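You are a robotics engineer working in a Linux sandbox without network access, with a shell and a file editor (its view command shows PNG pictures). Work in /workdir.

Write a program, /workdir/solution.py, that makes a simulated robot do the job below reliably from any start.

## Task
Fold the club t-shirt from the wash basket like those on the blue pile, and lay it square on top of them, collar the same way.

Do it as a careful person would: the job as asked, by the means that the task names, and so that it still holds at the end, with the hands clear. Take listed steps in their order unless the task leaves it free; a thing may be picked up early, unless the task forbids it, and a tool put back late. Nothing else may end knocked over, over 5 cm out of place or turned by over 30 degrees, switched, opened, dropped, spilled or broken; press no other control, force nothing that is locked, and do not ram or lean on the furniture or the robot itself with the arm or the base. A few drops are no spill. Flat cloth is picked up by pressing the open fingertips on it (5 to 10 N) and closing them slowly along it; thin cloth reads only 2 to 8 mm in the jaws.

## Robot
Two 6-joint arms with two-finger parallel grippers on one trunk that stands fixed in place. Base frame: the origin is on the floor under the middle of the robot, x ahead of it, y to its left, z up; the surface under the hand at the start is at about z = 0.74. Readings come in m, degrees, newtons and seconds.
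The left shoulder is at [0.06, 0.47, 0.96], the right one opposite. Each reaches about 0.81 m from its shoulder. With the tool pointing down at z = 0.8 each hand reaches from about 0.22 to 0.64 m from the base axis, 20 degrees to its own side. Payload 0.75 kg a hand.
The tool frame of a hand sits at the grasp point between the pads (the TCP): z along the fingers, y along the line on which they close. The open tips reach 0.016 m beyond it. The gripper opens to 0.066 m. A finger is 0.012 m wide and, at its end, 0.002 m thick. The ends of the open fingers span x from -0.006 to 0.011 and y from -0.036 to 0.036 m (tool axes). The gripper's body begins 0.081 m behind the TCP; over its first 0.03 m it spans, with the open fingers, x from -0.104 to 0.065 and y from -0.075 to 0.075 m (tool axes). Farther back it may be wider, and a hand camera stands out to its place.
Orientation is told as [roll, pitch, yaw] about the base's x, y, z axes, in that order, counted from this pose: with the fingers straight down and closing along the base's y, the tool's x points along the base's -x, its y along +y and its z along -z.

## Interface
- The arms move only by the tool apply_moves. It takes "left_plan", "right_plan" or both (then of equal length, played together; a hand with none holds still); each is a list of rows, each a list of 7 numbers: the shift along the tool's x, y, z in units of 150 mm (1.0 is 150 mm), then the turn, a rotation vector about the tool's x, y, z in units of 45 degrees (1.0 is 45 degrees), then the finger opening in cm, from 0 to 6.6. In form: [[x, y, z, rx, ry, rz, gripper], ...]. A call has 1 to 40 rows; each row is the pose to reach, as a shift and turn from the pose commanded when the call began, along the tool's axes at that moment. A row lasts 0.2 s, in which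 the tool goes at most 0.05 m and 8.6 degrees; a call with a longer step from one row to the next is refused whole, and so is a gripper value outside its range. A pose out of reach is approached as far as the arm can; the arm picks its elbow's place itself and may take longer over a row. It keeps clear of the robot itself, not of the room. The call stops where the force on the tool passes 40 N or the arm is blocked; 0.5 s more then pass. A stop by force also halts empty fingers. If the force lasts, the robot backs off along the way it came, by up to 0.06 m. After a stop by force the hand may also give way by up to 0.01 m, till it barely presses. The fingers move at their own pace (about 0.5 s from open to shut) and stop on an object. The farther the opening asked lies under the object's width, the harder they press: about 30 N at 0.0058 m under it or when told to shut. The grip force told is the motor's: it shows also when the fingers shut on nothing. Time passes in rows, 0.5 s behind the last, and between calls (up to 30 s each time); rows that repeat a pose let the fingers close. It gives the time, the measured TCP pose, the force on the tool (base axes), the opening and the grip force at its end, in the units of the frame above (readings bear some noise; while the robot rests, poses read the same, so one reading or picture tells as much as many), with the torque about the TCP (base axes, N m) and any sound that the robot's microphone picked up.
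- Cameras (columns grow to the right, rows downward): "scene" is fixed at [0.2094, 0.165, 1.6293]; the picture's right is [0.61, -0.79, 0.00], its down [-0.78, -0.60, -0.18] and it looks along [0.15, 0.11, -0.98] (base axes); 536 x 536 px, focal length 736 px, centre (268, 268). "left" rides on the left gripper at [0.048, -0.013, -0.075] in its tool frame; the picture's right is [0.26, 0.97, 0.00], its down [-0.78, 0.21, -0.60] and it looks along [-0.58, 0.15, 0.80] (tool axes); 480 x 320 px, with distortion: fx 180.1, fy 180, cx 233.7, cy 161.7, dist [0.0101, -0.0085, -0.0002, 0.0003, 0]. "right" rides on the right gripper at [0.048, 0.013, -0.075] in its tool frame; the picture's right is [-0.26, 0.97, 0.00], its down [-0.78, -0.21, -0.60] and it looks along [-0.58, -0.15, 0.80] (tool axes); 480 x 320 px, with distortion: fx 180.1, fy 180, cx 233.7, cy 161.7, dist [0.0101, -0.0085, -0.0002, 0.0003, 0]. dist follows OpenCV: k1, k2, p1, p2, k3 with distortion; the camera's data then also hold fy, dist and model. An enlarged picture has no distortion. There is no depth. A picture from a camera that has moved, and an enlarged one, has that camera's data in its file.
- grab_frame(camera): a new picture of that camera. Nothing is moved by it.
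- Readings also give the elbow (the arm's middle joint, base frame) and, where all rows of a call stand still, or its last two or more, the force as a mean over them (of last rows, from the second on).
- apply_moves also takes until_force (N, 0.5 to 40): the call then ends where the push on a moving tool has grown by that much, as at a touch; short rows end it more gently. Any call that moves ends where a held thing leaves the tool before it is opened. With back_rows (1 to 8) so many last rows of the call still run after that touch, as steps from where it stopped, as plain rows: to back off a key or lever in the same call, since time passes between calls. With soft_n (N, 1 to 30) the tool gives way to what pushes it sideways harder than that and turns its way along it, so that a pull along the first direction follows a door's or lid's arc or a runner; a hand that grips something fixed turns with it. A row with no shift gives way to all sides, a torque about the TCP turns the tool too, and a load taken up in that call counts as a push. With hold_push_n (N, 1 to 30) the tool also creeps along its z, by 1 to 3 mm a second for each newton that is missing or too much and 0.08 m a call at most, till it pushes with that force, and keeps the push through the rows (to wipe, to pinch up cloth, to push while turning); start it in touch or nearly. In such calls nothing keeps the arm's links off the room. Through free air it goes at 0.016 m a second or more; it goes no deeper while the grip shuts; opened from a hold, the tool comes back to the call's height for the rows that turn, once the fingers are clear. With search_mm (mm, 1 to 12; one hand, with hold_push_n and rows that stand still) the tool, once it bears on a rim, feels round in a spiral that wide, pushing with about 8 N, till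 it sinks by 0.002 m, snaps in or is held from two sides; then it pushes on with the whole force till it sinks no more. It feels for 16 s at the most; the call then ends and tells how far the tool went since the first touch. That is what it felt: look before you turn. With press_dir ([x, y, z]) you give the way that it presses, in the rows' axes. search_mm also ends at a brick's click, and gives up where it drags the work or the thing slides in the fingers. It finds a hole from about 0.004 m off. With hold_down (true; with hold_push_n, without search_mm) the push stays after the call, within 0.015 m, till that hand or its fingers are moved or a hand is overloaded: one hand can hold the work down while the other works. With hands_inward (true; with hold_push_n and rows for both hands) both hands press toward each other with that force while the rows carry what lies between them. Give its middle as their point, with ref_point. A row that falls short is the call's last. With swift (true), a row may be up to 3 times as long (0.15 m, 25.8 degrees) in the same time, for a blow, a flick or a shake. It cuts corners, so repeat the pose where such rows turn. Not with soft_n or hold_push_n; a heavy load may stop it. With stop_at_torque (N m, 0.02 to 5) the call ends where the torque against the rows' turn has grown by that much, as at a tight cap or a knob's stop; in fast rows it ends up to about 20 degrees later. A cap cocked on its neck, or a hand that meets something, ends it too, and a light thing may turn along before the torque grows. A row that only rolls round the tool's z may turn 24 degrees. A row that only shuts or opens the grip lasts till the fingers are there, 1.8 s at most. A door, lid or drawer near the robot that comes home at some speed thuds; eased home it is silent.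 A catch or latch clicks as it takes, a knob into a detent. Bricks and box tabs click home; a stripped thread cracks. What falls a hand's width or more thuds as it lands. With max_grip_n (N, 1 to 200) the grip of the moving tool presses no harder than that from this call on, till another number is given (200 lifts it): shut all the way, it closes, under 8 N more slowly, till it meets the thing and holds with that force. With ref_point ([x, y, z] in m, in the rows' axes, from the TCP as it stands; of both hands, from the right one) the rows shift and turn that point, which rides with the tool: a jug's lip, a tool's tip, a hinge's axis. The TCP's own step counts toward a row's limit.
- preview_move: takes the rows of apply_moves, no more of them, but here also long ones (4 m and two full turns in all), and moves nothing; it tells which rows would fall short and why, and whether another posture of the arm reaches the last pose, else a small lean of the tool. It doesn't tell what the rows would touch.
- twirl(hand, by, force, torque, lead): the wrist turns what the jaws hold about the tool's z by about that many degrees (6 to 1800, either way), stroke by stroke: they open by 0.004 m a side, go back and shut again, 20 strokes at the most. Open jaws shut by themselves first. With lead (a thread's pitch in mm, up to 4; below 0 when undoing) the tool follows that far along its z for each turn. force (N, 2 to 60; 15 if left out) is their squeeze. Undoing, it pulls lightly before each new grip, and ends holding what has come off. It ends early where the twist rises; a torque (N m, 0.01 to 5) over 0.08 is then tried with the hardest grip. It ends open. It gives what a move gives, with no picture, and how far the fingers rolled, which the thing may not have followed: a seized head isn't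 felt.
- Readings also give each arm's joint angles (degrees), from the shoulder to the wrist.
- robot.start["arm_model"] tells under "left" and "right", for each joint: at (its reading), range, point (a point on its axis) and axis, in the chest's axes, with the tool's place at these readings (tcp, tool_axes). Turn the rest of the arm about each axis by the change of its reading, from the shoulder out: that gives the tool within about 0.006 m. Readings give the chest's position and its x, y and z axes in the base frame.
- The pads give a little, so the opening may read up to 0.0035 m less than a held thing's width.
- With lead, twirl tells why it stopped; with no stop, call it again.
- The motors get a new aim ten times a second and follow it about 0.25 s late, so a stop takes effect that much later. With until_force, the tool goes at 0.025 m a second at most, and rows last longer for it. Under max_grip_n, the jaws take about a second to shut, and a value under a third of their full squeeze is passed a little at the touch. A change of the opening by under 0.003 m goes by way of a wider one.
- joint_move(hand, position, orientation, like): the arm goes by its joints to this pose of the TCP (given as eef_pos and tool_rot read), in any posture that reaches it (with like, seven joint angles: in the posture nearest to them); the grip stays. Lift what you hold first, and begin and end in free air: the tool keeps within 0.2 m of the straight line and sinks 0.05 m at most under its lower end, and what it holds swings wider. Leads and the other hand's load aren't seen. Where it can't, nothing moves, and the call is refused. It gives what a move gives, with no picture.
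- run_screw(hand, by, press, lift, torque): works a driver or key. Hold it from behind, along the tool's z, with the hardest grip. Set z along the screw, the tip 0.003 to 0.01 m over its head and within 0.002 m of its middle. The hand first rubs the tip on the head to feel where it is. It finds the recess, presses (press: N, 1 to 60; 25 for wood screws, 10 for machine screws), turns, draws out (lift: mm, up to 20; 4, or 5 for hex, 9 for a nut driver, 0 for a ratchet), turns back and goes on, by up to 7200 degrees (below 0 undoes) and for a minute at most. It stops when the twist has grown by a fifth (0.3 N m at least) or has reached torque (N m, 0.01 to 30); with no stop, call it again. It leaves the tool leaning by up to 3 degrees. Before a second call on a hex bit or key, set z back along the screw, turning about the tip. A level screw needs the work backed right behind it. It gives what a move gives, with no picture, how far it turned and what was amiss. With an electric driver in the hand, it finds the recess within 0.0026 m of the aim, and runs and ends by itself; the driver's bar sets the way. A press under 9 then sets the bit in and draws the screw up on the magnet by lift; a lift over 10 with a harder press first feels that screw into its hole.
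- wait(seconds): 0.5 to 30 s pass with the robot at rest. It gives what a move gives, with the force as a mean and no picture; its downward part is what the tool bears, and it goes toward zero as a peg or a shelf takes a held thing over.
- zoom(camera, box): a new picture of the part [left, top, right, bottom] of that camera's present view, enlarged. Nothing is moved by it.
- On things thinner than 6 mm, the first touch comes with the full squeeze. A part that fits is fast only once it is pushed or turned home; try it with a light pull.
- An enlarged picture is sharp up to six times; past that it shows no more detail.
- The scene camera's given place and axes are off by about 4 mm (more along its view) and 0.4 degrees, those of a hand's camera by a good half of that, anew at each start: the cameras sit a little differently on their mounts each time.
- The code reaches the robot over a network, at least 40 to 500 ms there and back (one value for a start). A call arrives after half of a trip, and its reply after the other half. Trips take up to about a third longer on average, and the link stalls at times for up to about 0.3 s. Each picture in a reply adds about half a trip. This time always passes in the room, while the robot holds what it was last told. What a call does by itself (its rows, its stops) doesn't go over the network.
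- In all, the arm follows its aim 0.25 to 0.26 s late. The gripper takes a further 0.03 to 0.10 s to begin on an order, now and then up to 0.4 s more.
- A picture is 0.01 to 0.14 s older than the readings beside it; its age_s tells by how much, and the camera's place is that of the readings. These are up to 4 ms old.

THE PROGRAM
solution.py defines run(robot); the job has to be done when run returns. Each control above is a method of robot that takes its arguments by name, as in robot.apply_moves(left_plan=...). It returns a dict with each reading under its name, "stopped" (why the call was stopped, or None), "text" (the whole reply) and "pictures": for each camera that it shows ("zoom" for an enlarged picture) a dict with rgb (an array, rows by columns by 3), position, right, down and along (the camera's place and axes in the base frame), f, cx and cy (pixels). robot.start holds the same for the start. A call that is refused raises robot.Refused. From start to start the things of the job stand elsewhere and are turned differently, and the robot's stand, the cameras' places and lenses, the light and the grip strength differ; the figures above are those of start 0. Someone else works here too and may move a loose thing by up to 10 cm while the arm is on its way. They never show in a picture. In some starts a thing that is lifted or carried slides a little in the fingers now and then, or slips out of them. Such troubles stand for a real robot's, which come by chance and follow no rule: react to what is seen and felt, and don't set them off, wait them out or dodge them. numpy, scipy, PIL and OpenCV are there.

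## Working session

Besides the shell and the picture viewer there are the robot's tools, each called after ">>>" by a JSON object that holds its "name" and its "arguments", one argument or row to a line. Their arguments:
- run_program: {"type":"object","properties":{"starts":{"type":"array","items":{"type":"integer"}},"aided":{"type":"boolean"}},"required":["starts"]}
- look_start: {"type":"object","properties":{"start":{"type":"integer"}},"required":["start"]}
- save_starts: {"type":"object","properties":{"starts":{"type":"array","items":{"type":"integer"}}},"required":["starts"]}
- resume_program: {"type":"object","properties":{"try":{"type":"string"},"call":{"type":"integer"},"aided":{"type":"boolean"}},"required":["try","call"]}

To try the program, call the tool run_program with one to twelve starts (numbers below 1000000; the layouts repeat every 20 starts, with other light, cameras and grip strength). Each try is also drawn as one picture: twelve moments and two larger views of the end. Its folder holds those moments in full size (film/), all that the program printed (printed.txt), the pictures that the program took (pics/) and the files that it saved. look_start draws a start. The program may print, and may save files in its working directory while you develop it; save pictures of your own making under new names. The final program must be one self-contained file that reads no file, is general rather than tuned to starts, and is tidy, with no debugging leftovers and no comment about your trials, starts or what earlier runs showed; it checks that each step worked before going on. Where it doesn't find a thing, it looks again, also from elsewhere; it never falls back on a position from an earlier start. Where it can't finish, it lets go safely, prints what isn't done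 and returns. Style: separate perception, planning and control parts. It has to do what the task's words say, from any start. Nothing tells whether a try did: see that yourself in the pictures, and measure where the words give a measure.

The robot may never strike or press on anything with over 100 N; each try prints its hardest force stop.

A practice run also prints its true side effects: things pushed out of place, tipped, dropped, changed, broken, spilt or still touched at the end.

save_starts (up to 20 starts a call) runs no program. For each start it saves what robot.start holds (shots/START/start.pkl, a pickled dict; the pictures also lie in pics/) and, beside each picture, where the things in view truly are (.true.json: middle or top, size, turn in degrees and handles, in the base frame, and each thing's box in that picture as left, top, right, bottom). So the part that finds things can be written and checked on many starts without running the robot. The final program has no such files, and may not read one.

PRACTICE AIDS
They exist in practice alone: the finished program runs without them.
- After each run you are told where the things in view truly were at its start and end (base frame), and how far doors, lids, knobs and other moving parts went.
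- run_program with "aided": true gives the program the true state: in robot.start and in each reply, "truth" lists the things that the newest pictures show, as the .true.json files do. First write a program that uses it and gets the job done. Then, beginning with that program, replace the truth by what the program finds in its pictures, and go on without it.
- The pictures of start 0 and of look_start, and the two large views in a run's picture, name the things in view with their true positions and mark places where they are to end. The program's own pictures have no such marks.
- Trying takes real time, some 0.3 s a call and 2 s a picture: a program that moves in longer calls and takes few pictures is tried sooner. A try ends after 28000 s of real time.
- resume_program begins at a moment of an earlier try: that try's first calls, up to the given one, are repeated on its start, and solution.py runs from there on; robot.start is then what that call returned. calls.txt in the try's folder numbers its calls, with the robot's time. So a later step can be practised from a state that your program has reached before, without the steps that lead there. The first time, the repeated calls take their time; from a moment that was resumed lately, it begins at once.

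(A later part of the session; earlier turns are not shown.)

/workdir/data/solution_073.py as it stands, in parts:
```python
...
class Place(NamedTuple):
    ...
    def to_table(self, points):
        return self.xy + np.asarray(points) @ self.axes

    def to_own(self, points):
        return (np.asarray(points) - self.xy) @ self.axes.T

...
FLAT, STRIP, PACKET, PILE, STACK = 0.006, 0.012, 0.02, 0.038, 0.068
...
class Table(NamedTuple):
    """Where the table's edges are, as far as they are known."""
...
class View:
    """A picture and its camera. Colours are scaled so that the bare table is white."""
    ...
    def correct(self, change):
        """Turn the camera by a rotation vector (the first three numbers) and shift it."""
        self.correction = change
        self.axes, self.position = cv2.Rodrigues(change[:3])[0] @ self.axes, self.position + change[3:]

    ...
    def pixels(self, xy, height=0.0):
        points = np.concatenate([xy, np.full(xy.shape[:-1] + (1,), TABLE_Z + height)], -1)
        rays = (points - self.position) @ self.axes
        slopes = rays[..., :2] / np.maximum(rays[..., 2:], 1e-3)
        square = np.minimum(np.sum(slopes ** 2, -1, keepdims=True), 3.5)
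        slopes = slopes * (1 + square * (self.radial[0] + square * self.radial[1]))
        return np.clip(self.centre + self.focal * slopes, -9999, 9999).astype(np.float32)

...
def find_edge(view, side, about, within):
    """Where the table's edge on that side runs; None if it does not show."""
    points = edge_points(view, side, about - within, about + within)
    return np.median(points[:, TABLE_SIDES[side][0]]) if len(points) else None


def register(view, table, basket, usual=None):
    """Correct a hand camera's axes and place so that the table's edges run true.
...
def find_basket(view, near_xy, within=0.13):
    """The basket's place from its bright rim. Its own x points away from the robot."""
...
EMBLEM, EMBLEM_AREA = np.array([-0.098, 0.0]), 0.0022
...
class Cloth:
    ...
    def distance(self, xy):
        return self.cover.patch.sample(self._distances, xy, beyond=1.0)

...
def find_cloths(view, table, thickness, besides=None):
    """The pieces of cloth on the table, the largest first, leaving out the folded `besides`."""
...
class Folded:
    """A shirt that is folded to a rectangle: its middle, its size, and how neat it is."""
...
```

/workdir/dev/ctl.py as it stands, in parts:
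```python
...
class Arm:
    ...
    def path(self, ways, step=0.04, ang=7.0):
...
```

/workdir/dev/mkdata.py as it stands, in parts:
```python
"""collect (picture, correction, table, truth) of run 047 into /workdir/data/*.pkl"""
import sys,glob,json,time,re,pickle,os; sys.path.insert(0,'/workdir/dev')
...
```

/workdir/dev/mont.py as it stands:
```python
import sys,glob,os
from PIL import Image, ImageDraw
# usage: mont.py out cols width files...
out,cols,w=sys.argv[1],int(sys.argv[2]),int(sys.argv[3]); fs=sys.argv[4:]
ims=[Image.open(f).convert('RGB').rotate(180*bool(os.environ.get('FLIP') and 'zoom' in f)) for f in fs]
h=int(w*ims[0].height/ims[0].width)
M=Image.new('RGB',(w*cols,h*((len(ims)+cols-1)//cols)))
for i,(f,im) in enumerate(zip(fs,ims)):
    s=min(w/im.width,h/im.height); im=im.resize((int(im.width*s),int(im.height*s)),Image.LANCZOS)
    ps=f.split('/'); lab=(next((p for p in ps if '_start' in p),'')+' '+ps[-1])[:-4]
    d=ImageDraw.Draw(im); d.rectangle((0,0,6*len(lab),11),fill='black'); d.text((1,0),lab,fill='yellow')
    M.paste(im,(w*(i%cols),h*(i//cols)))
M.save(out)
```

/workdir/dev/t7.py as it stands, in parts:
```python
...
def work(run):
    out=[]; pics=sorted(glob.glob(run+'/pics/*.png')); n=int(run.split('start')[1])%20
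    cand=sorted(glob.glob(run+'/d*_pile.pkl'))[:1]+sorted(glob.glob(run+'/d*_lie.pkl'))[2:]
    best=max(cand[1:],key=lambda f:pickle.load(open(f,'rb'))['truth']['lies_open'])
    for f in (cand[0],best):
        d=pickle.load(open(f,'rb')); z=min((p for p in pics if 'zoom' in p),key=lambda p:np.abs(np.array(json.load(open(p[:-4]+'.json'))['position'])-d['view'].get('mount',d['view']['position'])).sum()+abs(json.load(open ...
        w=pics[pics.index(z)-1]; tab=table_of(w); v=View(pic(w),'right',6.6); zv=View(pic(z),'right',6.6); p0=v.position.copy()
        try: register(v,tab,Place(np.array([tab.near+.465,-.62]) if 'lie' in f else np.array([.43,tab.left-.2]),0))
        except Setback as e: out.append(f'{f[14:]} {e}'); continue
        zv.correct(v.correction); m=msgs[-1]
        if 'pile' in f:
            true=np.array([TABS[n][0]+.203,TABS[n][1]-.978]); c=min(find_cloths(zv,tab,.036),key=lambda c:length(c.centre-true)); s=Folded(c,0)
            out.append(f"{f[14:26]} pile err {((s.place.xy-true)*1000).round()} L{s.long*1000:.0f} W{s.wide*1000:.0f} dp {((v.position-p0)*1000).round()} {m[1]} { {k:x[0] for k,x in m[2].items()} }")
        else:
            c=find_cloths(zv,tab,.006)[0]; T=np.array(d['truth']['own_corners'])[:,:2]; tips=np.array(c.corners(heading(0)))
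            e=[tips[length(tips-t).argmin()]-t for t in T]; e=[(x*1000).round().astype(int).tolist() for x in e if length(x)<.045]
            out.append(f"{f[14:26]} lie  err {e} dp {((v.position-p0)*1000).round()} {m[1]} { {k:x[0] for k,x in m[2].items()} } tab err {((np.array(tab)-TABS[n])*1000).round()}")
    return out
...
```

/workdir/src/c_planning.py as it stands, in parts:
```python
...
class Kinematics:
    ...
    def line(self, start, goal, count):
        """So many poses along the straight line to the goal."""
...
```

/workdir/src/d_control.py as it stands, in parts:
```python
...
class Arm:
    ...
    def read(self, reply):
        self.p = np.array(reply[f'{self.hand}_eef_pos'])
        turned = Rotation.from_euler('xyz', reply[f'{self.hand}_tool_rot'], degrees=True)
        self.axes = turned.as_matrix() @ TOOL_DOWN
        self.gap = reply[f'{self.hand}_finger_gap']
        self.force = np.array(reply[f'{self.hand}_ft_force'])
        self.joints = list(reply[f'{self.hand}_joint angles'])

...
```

```bash
cd /workdir && S="441 443 444 445 447 448 450 451 452 456 457 458"; F=""; for s in $S; do F="$F $(ls runs/073_start$s/pics/*_zoom.png | sort -V | tail -1)"; done; python3 dev/mont.py /tmp/m2.png 4 480 $F; cat dev/ld.py; cat dev/bk.py | head -40; grep -n -A30 "^class View" src/*.py | head -70; for s in $S; do echo $s $(ls runs/073_start$s/pics | grep png | sort -V | tail -9 | tr '\n' ' '); done
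```

```text
import sys,os,pickle,glob; sys.path.insert(0,'/workdir'); os.makedirs('/tmp/w',exist_ok=True); os.chdir('/tmp/w')
from solution import *
def load(f):
    d=pickle.load(open(f,'rb')); v=View.__new__(View); v.__dict__.update(d['view']); v.colour=np.float32(v.colour)
    return v,Table(d['table']['near'],d['table']['left']),d['truth']
exec(open('/workdir/dev/ld.py').read())
import json,re,solution
from PIL import Image
def pic(f):
    j=json.load(open(f[:-4]+'.json')); 
    j=j.get('camera',j) if isinstance(j.get('camera'),dict) else j
    d=dict(j); d['rgb']=np.array(Image.open(f).convert('RGB')); return d
for r in sorted(glob.glob('/workdir/runs/'+sys.argv[1])):
    L=open(r+'/log.txt').read()
    bs=[(float(a),np.array([float(b),float(c)]),int(d)) for a,b,c,d in re.findall(r'basket ([\d.]+) Place\(xy=array\(\[\s*([-\d.e]+)\s*,\s*([-\d.e]+)\s*\]\), yaw=(-?\d+)',L)]
    m=re.search(r'Table\(near=([-\d.]+), left=([-\d.]+)',L); T=Table(float(m[1]),float(m[2]))
    sc=sorted(glob.glob(r+'/pics/*_scene.png'))[1:3]; rs=sorted(glob.glob(r+'/pics/*_right.png'),key=lambda f:int(os.path.basename(f).split('_')[0]))
    out=[]
    jobs=[(sc[0],bs[0]),(sc[1],bs[1])]
    if L.count('STEP return_basket')>=2: jobs+=[(rs[-1],bs[-1]),(rs[-2],bs[-2])]
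    for f,b in jobs:
        if 'scene' in f: v=View(pic(f))
        else:
            v=View(pic(f),'right',6.6)
            try: register(v,T,Place(b[1],0))
            except Setback: out.append('noreg'); continue
        p=find_basket(v,b[1],.22 if 'right' in f else .13)
        out.append(f'{b[2]}>{p and p.yaw}'+('!!' if not p or abs(p.yaw-b[2])>6 else ''))
    print(r[-12:],out,flush=True)
src/b_perception.py:82:class View:
src/b_perception.py-83-    """A picture and its camera. Colours are scaled so that the bare table is white."""
src/b_perception.py-84-
src/b_perception.py-85-    def __init__(self, picture, hand=None, opening=None):
src/b_perception.py-86-        self.position = np.array(picture['position'], float)
src/b_perception.py-87-        self.axes = np.column_stack([picture[k] for k in ('right', 'down', 'along')])
src/b_perception.py-88-        self.focal = np.array([picture['f'], picture.get('fy', picture['f'])])
src/b_perception.py-89-        self.centre = np.array([picture['cx'], picture['cy']]) - 0.5
src/b_perception.py-90-        self.radial = np.array(picture.get('dist', (0, 0))[:2])
src/b_perception.py-91-        rgb = np.asarray(picture['rgb'], np.float32)
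src/b_perception.py-92-        self.fingers = [] if hand is None else np.int32(self.centre + self.focal * finger_outlines(hand, opening))
src/b_perception.py-93-        self.free = np.full(rgb.shape[:2], 255, np.uint8)
src/b_perception.py-94-        for finger in self.fingers:
src/b_perception.py-95-            cv2.fillPoly(self.free, [finger], 0)
src/b_perception.py-96-        self.free = cv2.erode(self.free, np.ones((round(0.11 * self.focal[0]),) * 2, np.uint8))
src/b_perception.py-97-        plain = rgb[(self.free > 0) & (rgb[..., 2] < 1.15 * rgb[..., 0] + 5)]
src/b_perception.py-98-        if len(plain) < 200:
src/b_perception.py-99-            raise Setback('a camera is covered')
src/b_perception.py-100-        self.colour = rgb / plain[plain[:, 2] >= np.percentile(plain[:, 2], 80)].mean(0)
src/b_perception.py-101-        self.correction = np.zeros(6)
src/b_perception.py-102-
src/b_perception.py-103-    def correct(self, change):
src/b_perception.py-104-        """Turn the camera by a rotation vector (the first three numbers) and shift it."""
src/b_perception.py-105-        self.mount = self.position  #DBG
src/b_perception.py-106-        self.correction = change
src/b_perception.py-107-        self.axes, self.position = cv2.Rodrigues(change[:3])[0] @ self.axes, self.position + change[3:]
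src/b_perception.py-108-
src/b_perception.py-109-    @property
src/b_perception.py-110-    def cloth_at_tips(self):
src/b_perception.py-111-        """Whether cloth shows right beside a fingertip."""
src/b_perception.py-112-        blue, reach = blueness(self.colour) > CLOTH_BLUE, round(0.09 * self.focal[0])
441 366_left.png 369_right.png 371_right.png 372_zoom.png 375_right.png 384_right.png 392_right.png 395_right.png 396_zoom.png
443 364_right.png 365_left.png 368_right.png 370_right.png 371_zoom.png 374_right.png 383_right.png 386_right.png 387_zoom.png
444 755_left.png 758_right.png 760_right.png 761_zoom.png 764_right.png 772_right.png 781_right.png 784_right.png 785_zoom.png
445 519_left.png 522_right.png 524_right.png 525_zoom.png 528_right.png 536_right.png 545_right.png 548_right.png 549_zoom.png
447 358_right.png 359_left.png 362_right.png 364_right.png 365_zoom.png 368_right.png 377_right.png 380_right.png 381_zoom.png
448 373_left.png 376_right.png 379_right.png 380_zoom.png 383_right.png 391_right.png 400_right.png 403_right.png 404_zoom.png
450 710_left.png 713_right.png 715_right.png 716_zoom.png 719_right.png 728_right.png 736_right.png 739_right.png 740_zoom.png
451 388_right.png 389_left.png 392_right.png 394_right.png 395_zoom.png 398_right.png 407_right.png 410_right.png 411_zoom.png
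452 522_right.png 523_left.png 526_right.png 528_right.png 529_zoom.png 532_right.png 541_right.png 544_right.png 545_zoom.png
456 1167_left.png 1170_right.png 1172_right.png 1173_zoom.png 1176_right.png 1184_right.png 1192_right.png 1195_right.png 1196_zoom.png
457 377_left.png 381_right.png 383_right.png 384_zoom.png 387_right.png 395_right.png 404_right.png 407_right.png 408_zoom.png
458 362_right.png 363_left.png 367_right.png 369_right.png 370_zoom.png 373_right.png 381_right.png 385_right.png 386_zoom.png
```

View /tmp/m2.png

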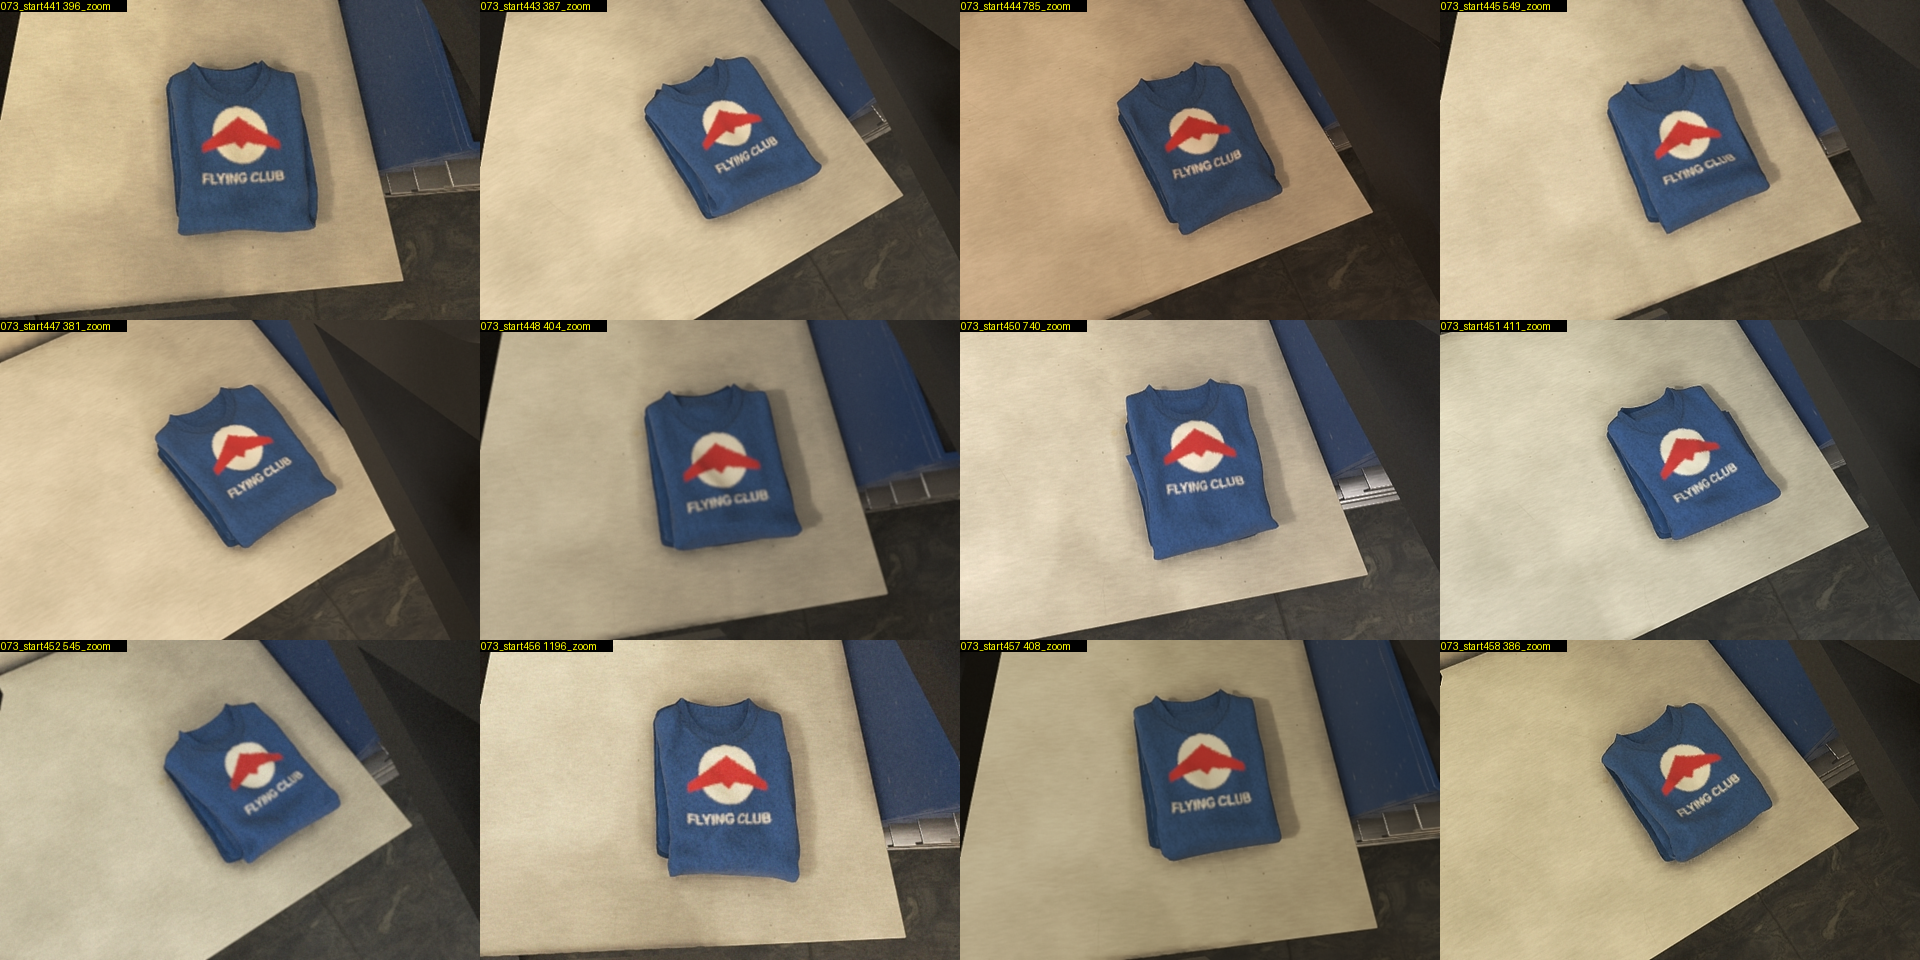

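```bash
cd /workdir && sed -n 114,215p src/b_perception.py | grep -v DBG; grep -n "^FLAT\|^STRIP\|^PILE\|STACK\b.*=\|^EMBLEM\|^COLLAR_X\|COLLAR_X.*=" src/*.py | head; grep -n -A32 "^def register" src/b_perception.py | grep -v DBG | cut -c1-150; cat runs/073_start456/pics/1196_zoom.json | head -c 600
```

```text
        return any(blue[v - reach:v + reach, u - reach:u + reach].mean() > 0.06 for u, v in tips)

    def pixels(self, xy, height=0.0):
        points = np.concatenate([xy, np.full(xy.shape[:-1] + (1,), TABLE_Z + height)], -1)
        rays = (points - self.position) @ self.axes
        slopes = rays[..., :2] / np.maximum(rays[..., 2:], 1e-3)
        square = np.minimum(np.sum(slopes ** 2, -1, keepdims=True), 3.5)
        slopes = slopes * (1 + square * (self.radial[0] + square * self.radial[1]))
        return np.clip(self.centre + self.focal * slopes, -9999, 9999).astype(np.float32)

    def top(self, patch, height=0.0):
        """The patch as seen from above at that height: its colours, and where it is in sight."""
        pixels = self.pixels(patch.xy, height)
        colour = cv2.remap(self.colour, pixels, None, cv2.INTER_LINEAR,
                           borderMode=cv2.BORDER_REPLICATE)
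        return colour, cv2.remap(self.free, pixels, None, cv2.INTER_LINEAR) == 255

    def box_around(self, xy):
        """A box of the picture's own shape that holds these table points with room to spare."""
        pixels, frame = self.pixels(xy), np.array(self.free.shape[::-1])
        size = frame * min(1, np.max((np.ptp(pixels, axis=0) + 24) / frame))
        low = np.clip((pixels.min(0) + pixels.max(0) - size) / 2, 0, frame - size)
        return [int(value) for value in (*low, *(low + size))]


def edge_points(view, side, low, high):
    """Points along the table's edge on that side, sought between `low` and `high`."""
    axis, inward = TABLE_SIDES[side]
    corners = np.array([[0.1, -1.3], [0.95, 0.6]])
    corners[:, axis] = low, high
    patch = Patch(*corners, 0.004)
    colour, seen = view.top(patch)
    seen &= blueness(colour) <= 1.5 * CLOTH_BLUE
    light = patch.blur(colour[..., 0], 0.004)
    step = inward * (np.roll(light, -2, axis) - np.roll(light, 2, axis))
    step *= patch.morph(seen, cv2.MORPH_ERODE, 0.016) & (np.roll(light, -4 * inward, axis) > 0.55)
    step, xy = np.moveaxis(step, axis, 0)[4:-4], np.moveaxis(patch.xy, axis, 0)[4:-4]
    rows, columns = np.indices(step.shape)
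    lines = []
    for slope in np.arange(-0.16, 0.161, 0.008):
        sheared = rows + np.round(slope * (columns - columns.mean())).astype(int)
        votes = np.clip(step[sheared % len(step), columns], 0, 0.25).sum(1)
        lines.append((votes.max(), sheared[votes.argmax()]))
    line = max(lines, key=lambda entry: entry[0])[1]
    band = np.clip(line + np.arange(-3, 4)[:, None], 0, len(step) - 1), columns[:7]
    strength = step[band].max(0)
    weight = np.maximum(step[band] - 0.5 * strength, 0)[..., None] + 1e-9
    points = ((weight * xy[band]).sum(0) / weight.sum(0))[strength > 0.12]
    points = points[patch.sample(seen, points - 0.024 * inward * np.eye(2)[axis]) > 0.99]
    return points if len(points) >= 18 else points[:0]


def find_edge(view, side, about, within):
    """Where the table's edge on that side runs; None if it does not show."""
    points = edge_points(view, side, about - within, about + within)
    return np.median(points[:, TABLE_SIDES[side][0]]) if len(points) else None


def register(view, table, basket, usual=None):
    """Correct a hand camera's axes and place so that the table's edges run true.

    `usual` is the turn, in the camera's own axes, that a like view called for; with it one edge will do.
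    """
    edges = {}
    for side in (side for side in TABLE_SIDES if getattr(table, side) is not None):
        points = edge_points(view, side, getattr(table, side) - 0.15, getattr(table, side) + 0.15)
        if side == 'far':
            points = points[length(points - basket.xy) > 0.25]
        if len(points) > 30:
            edges[side] = np.array([at(xy, 0) for xy in points]) - view.position
    expected = np.zeros(6) if usual is None else np.append(view.axes @ usual, np.zeros(3))
    trust = np.repeat([0.05 if usual is None else 0.35, 1.5], 3)

    def errors(change, side):
        rays, position = edges[side] @ cv2.Rodrigues(change[:3])[0].T, view.position + change[3:]
        axis = TABLE_SIDES[side][0]
        return position[axis] + rays[:, axis] * (TABLE_Z - position[2]) / rays[:, 2] - getattr(table, side)

    def misfit(change):
        nearness = {side: 0.8 / length(rays) ** 2 for side, rays in edges.items()}
        return np.concatenate([trust * (change - expected)]
                              + [nearness[side] * errors(change, side) for side in edges])

    change = least_squares(misfit, expected, loss='soft_l1', f_scale=0.01).x
    edges = {side: rays for side, rays in edges.items() if np.median(np.abs(errors(change, side))) < 0.02}
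    change = least_squares(misfit, change, loss='soft_l1', f_scale=0.01).x
    if len(edges) < (2 if usual is None else 1) or length(change[:3]) > 0.2 or length(change[3:]) > 0.05:
        raise Setback("the table's edges are not in sight")
    view.correct(change)


def basket_rim():
    """Points along the middle of the basket's rim, in the basket's own axes."""
    radius = 0.028
    core = BASKET_SIZE / 2 - radius
    outer = np.array([heading(a) for a in range(0, 360, 4)])
    outer /= np.abs(outer / (core + radius)).max(1, keepdims=True)
    inner = np.clip(outer, -core, core)
    return inner + radius * unit(outer - inner)


src/b_perception.py:11:FLAT, STRIP, PACKET, PILE, STACK = 0.006, 0.012, 0.02, 0.038, 0.068
src/b_perception.py:271:COLLAR_X = HALF_SHIRT[:, 0].max()
src/b_perception.py:273:EMBLEM, EMBLEM_AREA = np.array([-0.098, 0.0]), 0.0022
172:def register(view, table, basket, usual=None):
173-    """Correct a hand camera's axes and place so that the table's edges run true.
174-
175-    `usual` is the turn, in the camera's own axes, that a like view called for; with it one edge will do.
176-    """
177-    edges = {}
178-    for side in (side for side in TABLE_SIDES if getattr(table, side) is not None):
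179-        points = edge_points(view, side, getattr(table, side) - 0.15, getattr(table, side) + 0.15)
180-        if side == 'far':
181-            points = points[length(points - basket.xy) > 0.25]
182-        if len(points) > 30:
183-            edges[side] = np.array([at(xy, 0) for xy in points]) - view.position
184-    expected = np.zeros(6) if usual is None else np.append(view.axes @ usual, np.zeros(3))
185-    trust = np.repeat([0.05 if usual is None else 0.35, 1.5], 3)
186-
187-    def errors(change, side):
188-        rays, position = edges[side] @ cv2.Rodrigues(change[:3])[0].T, view.position + change[3:]
189-        axis = TABLE_SIDES[side][0]
190-        return position[axis] + rays[:, axis] * (TABLE_Z - position[2]) / rays[:, 2] - getattr(table, side)
191-
192-    def misfit(change):
193-        nearness = {side: 0.8 / length(rays) ** 2 for side, rays in edges.items()}
194-        return np.concatenate([trust * (change - expected)]
195-                              + [nearness[side] * errors(change, side) for side in edges])
196-
197-    change = least_squares(misfit, expected, loss='soft_l1', f_scale=0.01).x
198-    edges = {side: rays for side, rays in edges.items() if np.median(np.abs(errors(change, side))) < 0.02}
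199-    change = least_squares(misfit, change, loss='soft_l1', f_scale=0.01).x
200-    if len(edges) < (2 if usual is None else 1) or length(change[:3]) > 0.2 or length(change[3:]) > 0.05:
201-        raise Setback("the table's edges are not in sight")
203-    view.correct(change)
204-
{"position": [0.2755, -0.4883, 1.5388], "right": [-0.071, -0.9968, 0.0373], "down": [-0.887, 0.046, -0.4596], "along": [0.4564, -0.0657, -0.8874], "f": 515.7, "cx": 173.6, "cy": -36.8, "age_s": 0.031}
```

```bash
cd /workdir && cat > dev/fin.py <<'E'
import sys,os,glob,json; sys.path.insert(0,'/workdir/data')
from solution_073 import *
from PIL import Image
def pic(f):
    d=dict(json.load(open(f[:-4]+'.json'))); d['rgb']=np.array(Image.open(f).convert('RGB')); return d
num=lambda f:int(os.path.basename(f).split('_')[0])
tiles=[]
for r in sorted(glob.glob('/workdir/runs/'+sys.argv[1]+'_*')):
    fs=sorted(glob.glob(r+'/pics/*.png'),key=num)
    sc=View(pic([f for f in fs if 'scene' in f][1])); near=find_edge(sc,'near',.25,.2); b=find_basket(sc,np.array([near+.25,0]),.4)
    left=find_edge(sc,'left',b.xy[1]+.37,.25); T=Table(near,left)
    zs=[f for f in fs if 'zoom' in f]
    def load(z,basket):
        w=[f for f in fs if f.endswith('right.png') and num(f)<num(z)][-1]
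        v=View(pic(w),'right',6.6)
        try: register(v,T,basket)
        except Setback: register(v,T,basket,np.zeros(3))
        c=View(pic(z),'right',6.6); c.correct(v.correction); return c
    def meas(c,th):
        cl=min(find_cloths(c,T,th),key=lambda k:k.distance(np.array([near+.2,left-.98]))); return Folded(cl,0)
    p=meas(load(zs[0],b),PILE); c=load(zs[-1],b); t=meas(c,STACK)
    pts=t.place.to_own(t.cloth.edge.points)
    print(r[-3:],'pile L%.3f W%.3f'%(p.long,p.wide),'| top L%.3f W%.3f'%(t.long,t.wide),'ext',np.ptp(pts,axis=0).round(3),'bulge %.3f dent %.3f'%(t.bulge,t.dent),'em',((t.emblem.xy-EMBLEM)*1000).round(),round(t.emblem.yaw),'wr %.1f'%(t.wrinkled*1e4),'moved',((t.place.xy-p.place.xy)*1000).round(),'yaw %.1f'%(t.place.yaw-p.place.yaw),'cam',c.position.round(2))
    g=(np.indices((480,480)).transpose(1,2,0)-240)*-0.000625
    img=cv2.remap(c.colour,c.pixels(t.place.to_table(g),0.05),None,cv2.INTER_CUBIC)
    img=np.uint8(np.clip(np.clip(img,0,9)**0.8*300,0,255)).copy()
    for k in range(0,480,16):
        for m in range(0,480,16): img[k,m]=(255,255,0)
    cv2.putText(img,r[-3:]+' (dots 1 cm)',(5,18),0,.55,(200,0,0),1); tiles.append(img)
while len(tiles)%4: tiles.append(tiles[0]*0)
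Image.fromarray(np.vstack([np.hstack(tiles[i:i+4]) for i in range(0,len(tiles),4)])).save('/tmp/fin.png')
E
python3 -W ignore dev/fin.py 073
```

```text
441 pile L0.224 W0.179 | top L0.226 W0.191 ext [0.232 0.194] bulge 0.006 dent 0.008 em [ 3. -0.] -2 wr 0.0 moved [-5. -2.] yaw -0.8 cam [ 0.27 -0.5   1.54]
443 pile L0.224 W0.177 | top L0.221 W0.187 ext [0.229 0.196] bulge 0.009 dent 0.009 em [ 5. -1.] 0 wr 0.0 moved [10.  4.] yaw -0.8 cam [ 0.25 -0.56  1.56]
444 pile L0.223 W0.178 | top L0.239 W0.186 ext [0.241 0.197] bulge 0.007 dent 0.015 em [2. 0.] -4 wr 0.0 moved [-6. 15.] yaw 0.1 cam [ 0.26 -0.54  1.55]
445 pile L0.223 W0.177 | top L0.224 W0.181 ext [0.228 0.186] bulge 0.004 dent 0.014 em [ 1. -2.] -1 wr 0.0 moved [ 3. 16.] yaw 0.3 cam [ 0.27 -0.53  1.54]
447 pile L0.223 W0.176 | top L0.225 W0.185 ext [0.229 0.195] bulge 0.005 dent 0.010 em [9. 0.] 0 wr 0.0 moved [  9. -16.] yaw 1.5 cam [ 0.25 -0.59  1.55]
448 pile L0.222 W0.179 | top L0.215 W0.186 ext [0.216 0.189] bulge 0.003 dent 0.009 em [ 2. -3.] 0 wr 0.0 moved [ 2. -0.] yaw -0.4 cam [ 0.28 -0.51  1.54]
450 pile L0.223 W0.178 | top L0.239 W0.182 ext [0.245 0.195] bulge 0.007 dent 0.010 em [ 6. -3.] -1 wr 0.0 moved [-5. -5.] yaw -2.3 cam [ 0.27 -0.51  1.54]
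451 pile L0.222 W0.175 | top L0.221 W0.185 ext [0.225 0.19 ] bulge 0.005 dent 0.014 em [3. 5.] 6 wr 0.2 moved [ 8. 22.] yaw 2.4 cam [ 0.26 -0.55  1.53]
452 pile L0.223 W0.176 | top L0.228 W0.188 ext [0.232 0.193] bulge 0.005 dent 0.013 em [  1. -11.] 2 wr 1.2 moved [1. 0.] yaw 1.5 cam [ 0.24 -0.58  1.54]
456 pile L0.223 W0.178 | top L0.226 W0.183 ext [0.233 0.188] bulge 0.007 dent 0.015 em [ 3. -3.] 2 wr 0.2 moved [-1. 17.] yaw -2.0 cam [ 0.28 -0.49  1.54]
457 pile L0.224 W0.179 | top L0.218 W0.178 ext [0.222 0.184] bulge 0.004 dent 0.014 em [ 7. -2.] 0 wr 0.0 moved [26.  6.] yaw 1.5 cam [ 0.27 -0.5   1.54]
458 pile L0.222 W0.177 | top L0.219 W0.180 ext [0.22  0.185] bulge 0.003 dent 0.011 em [ 5. -3.] 3 wr 0.0 moved [ 3. 10.] yaw 0.7 cam [ 0.24 -0.57  1.54]
```

View /tmp/fin.png

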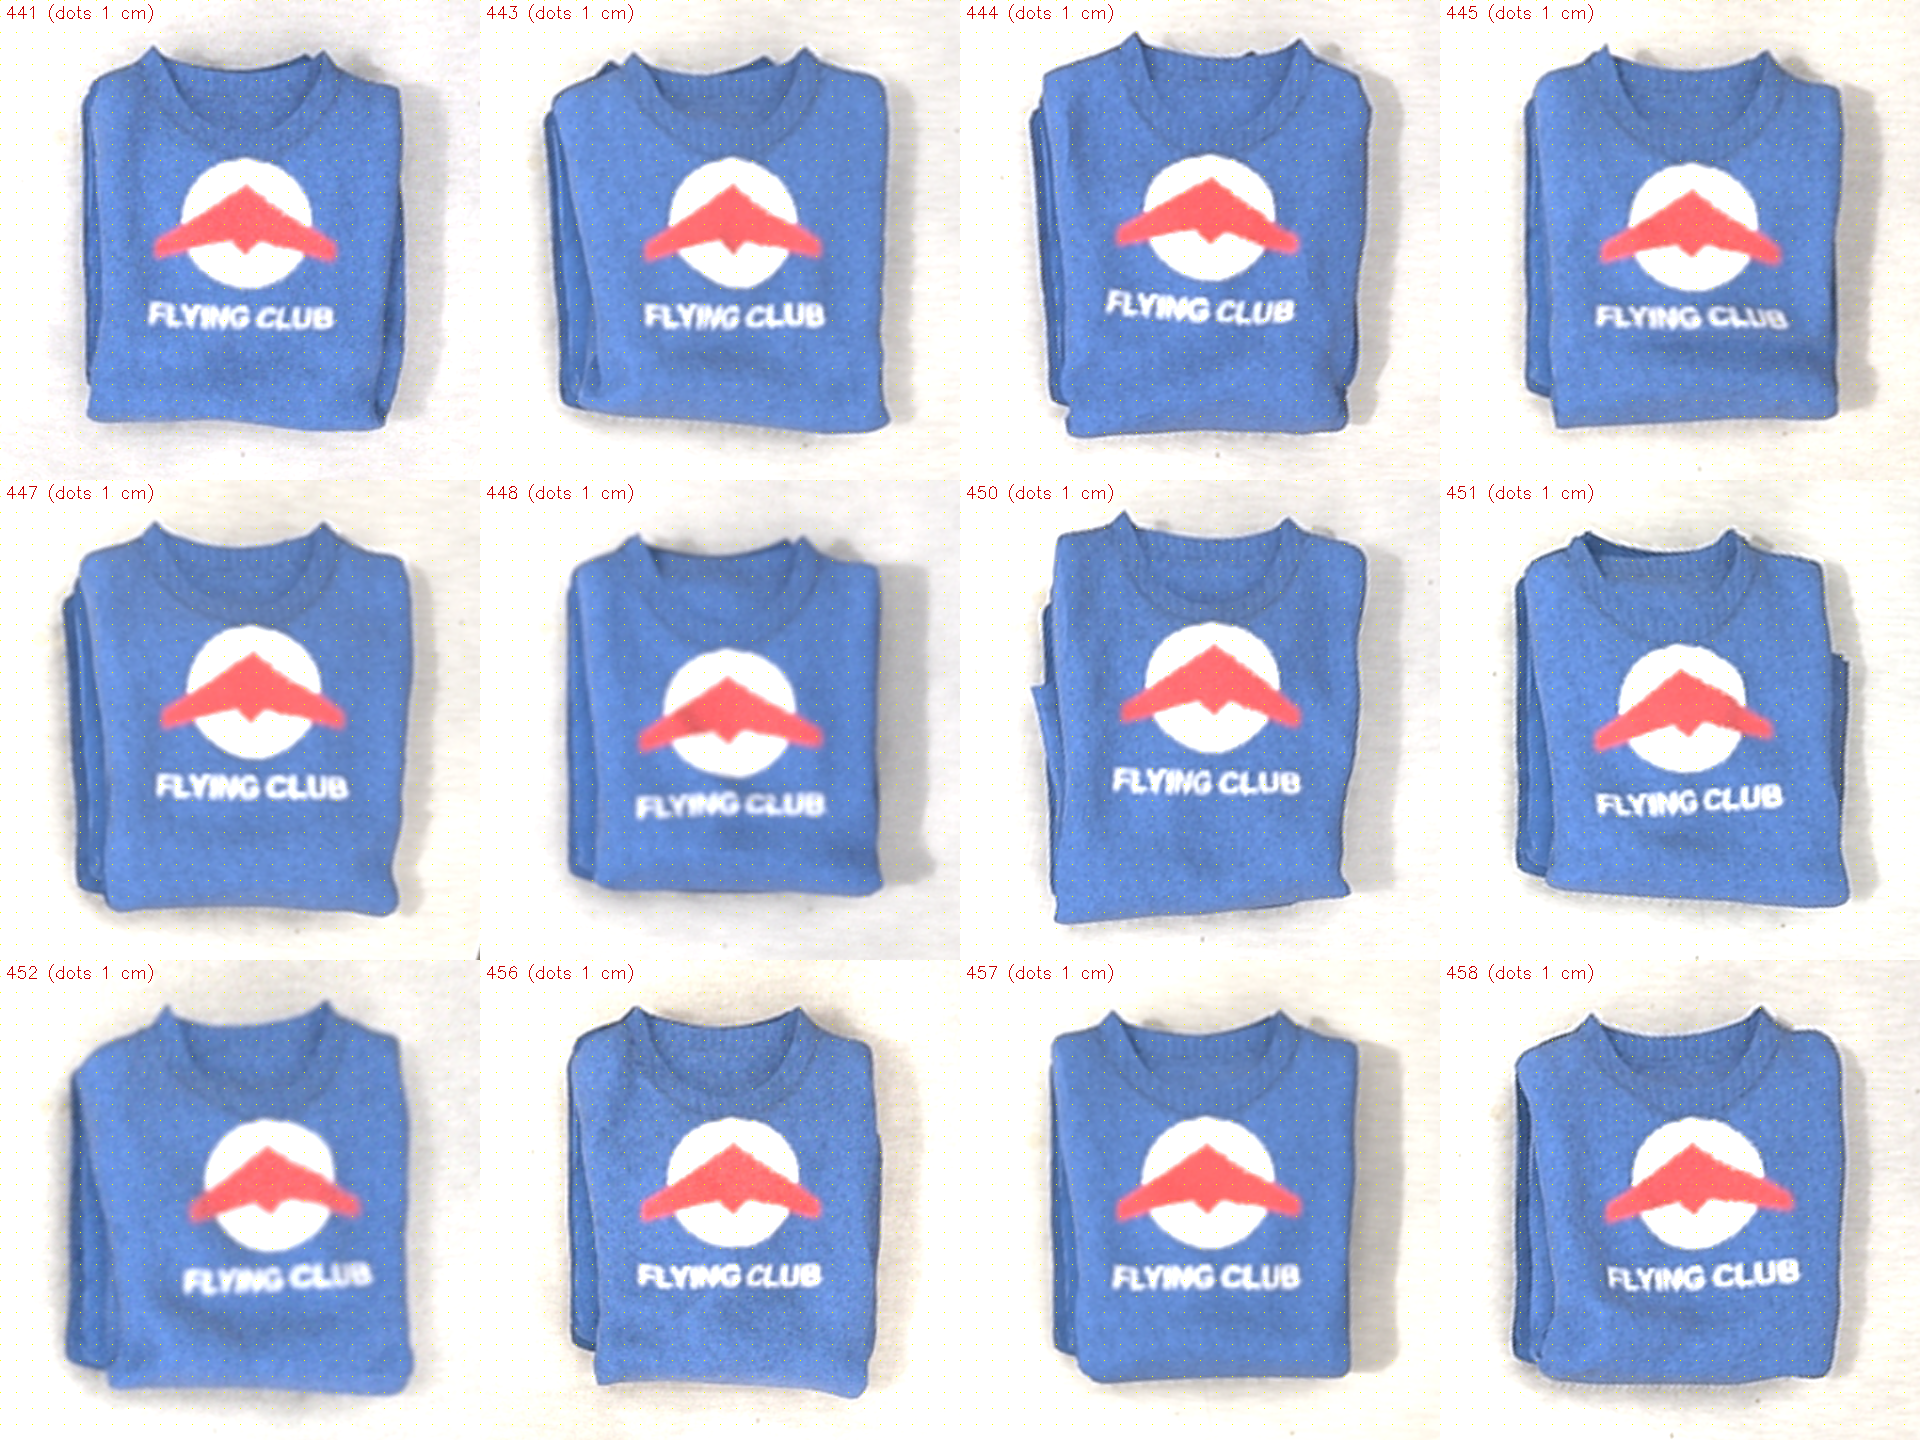

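```bash
cd /workdir && python3 - <<'E'
s=open('dev/fin.py').read()
s=s.replace("for r in sorted(glob.glob('/workdir/runs/'+sys.argv[1]+'_*')):","for r in ['/workdir/runs/073_start'+a for a in sys.argv[1:]]:")
i=s.index("    g=(np.indices"); 
s=s[:i]+'''    c0=load(zs[0],b)
    col=[]
    for v,f in ((c0,p),(c,t)):
        g=(np.indices((600,600)).transpose(1,2,0)-300)*-0.0005
        img=cv2.remap(v.colour,v.pixels(f.place.to_table(g),0.04),None,cv2.INTER_CUBIC)
        img=np.uint8(np.clip(np.clip(img,0,9)**0.8*300,0,255)).copy()
        for k in range(0,600,20):
            cv2.line(img,(0,k),(25 if k%100 else 50,k),(0,0,0),1)
            for m in range(0,600,20): img[k,m]=(255,255,0)
        cv2.putText(img,r[-3:],(60,18),0,.55,(200,0,0),1); col.append(img)
    tiles.append(np.vstack(col))
Image.fromarray(np.hstack(tiles)).save('/tmp/fin.png')
'''
open('dev/fin2.py','w').write(s)
E
python3 -W ignore dev/fin2.py 456 445 444 >/dev/null
```

```text
(no output)
```

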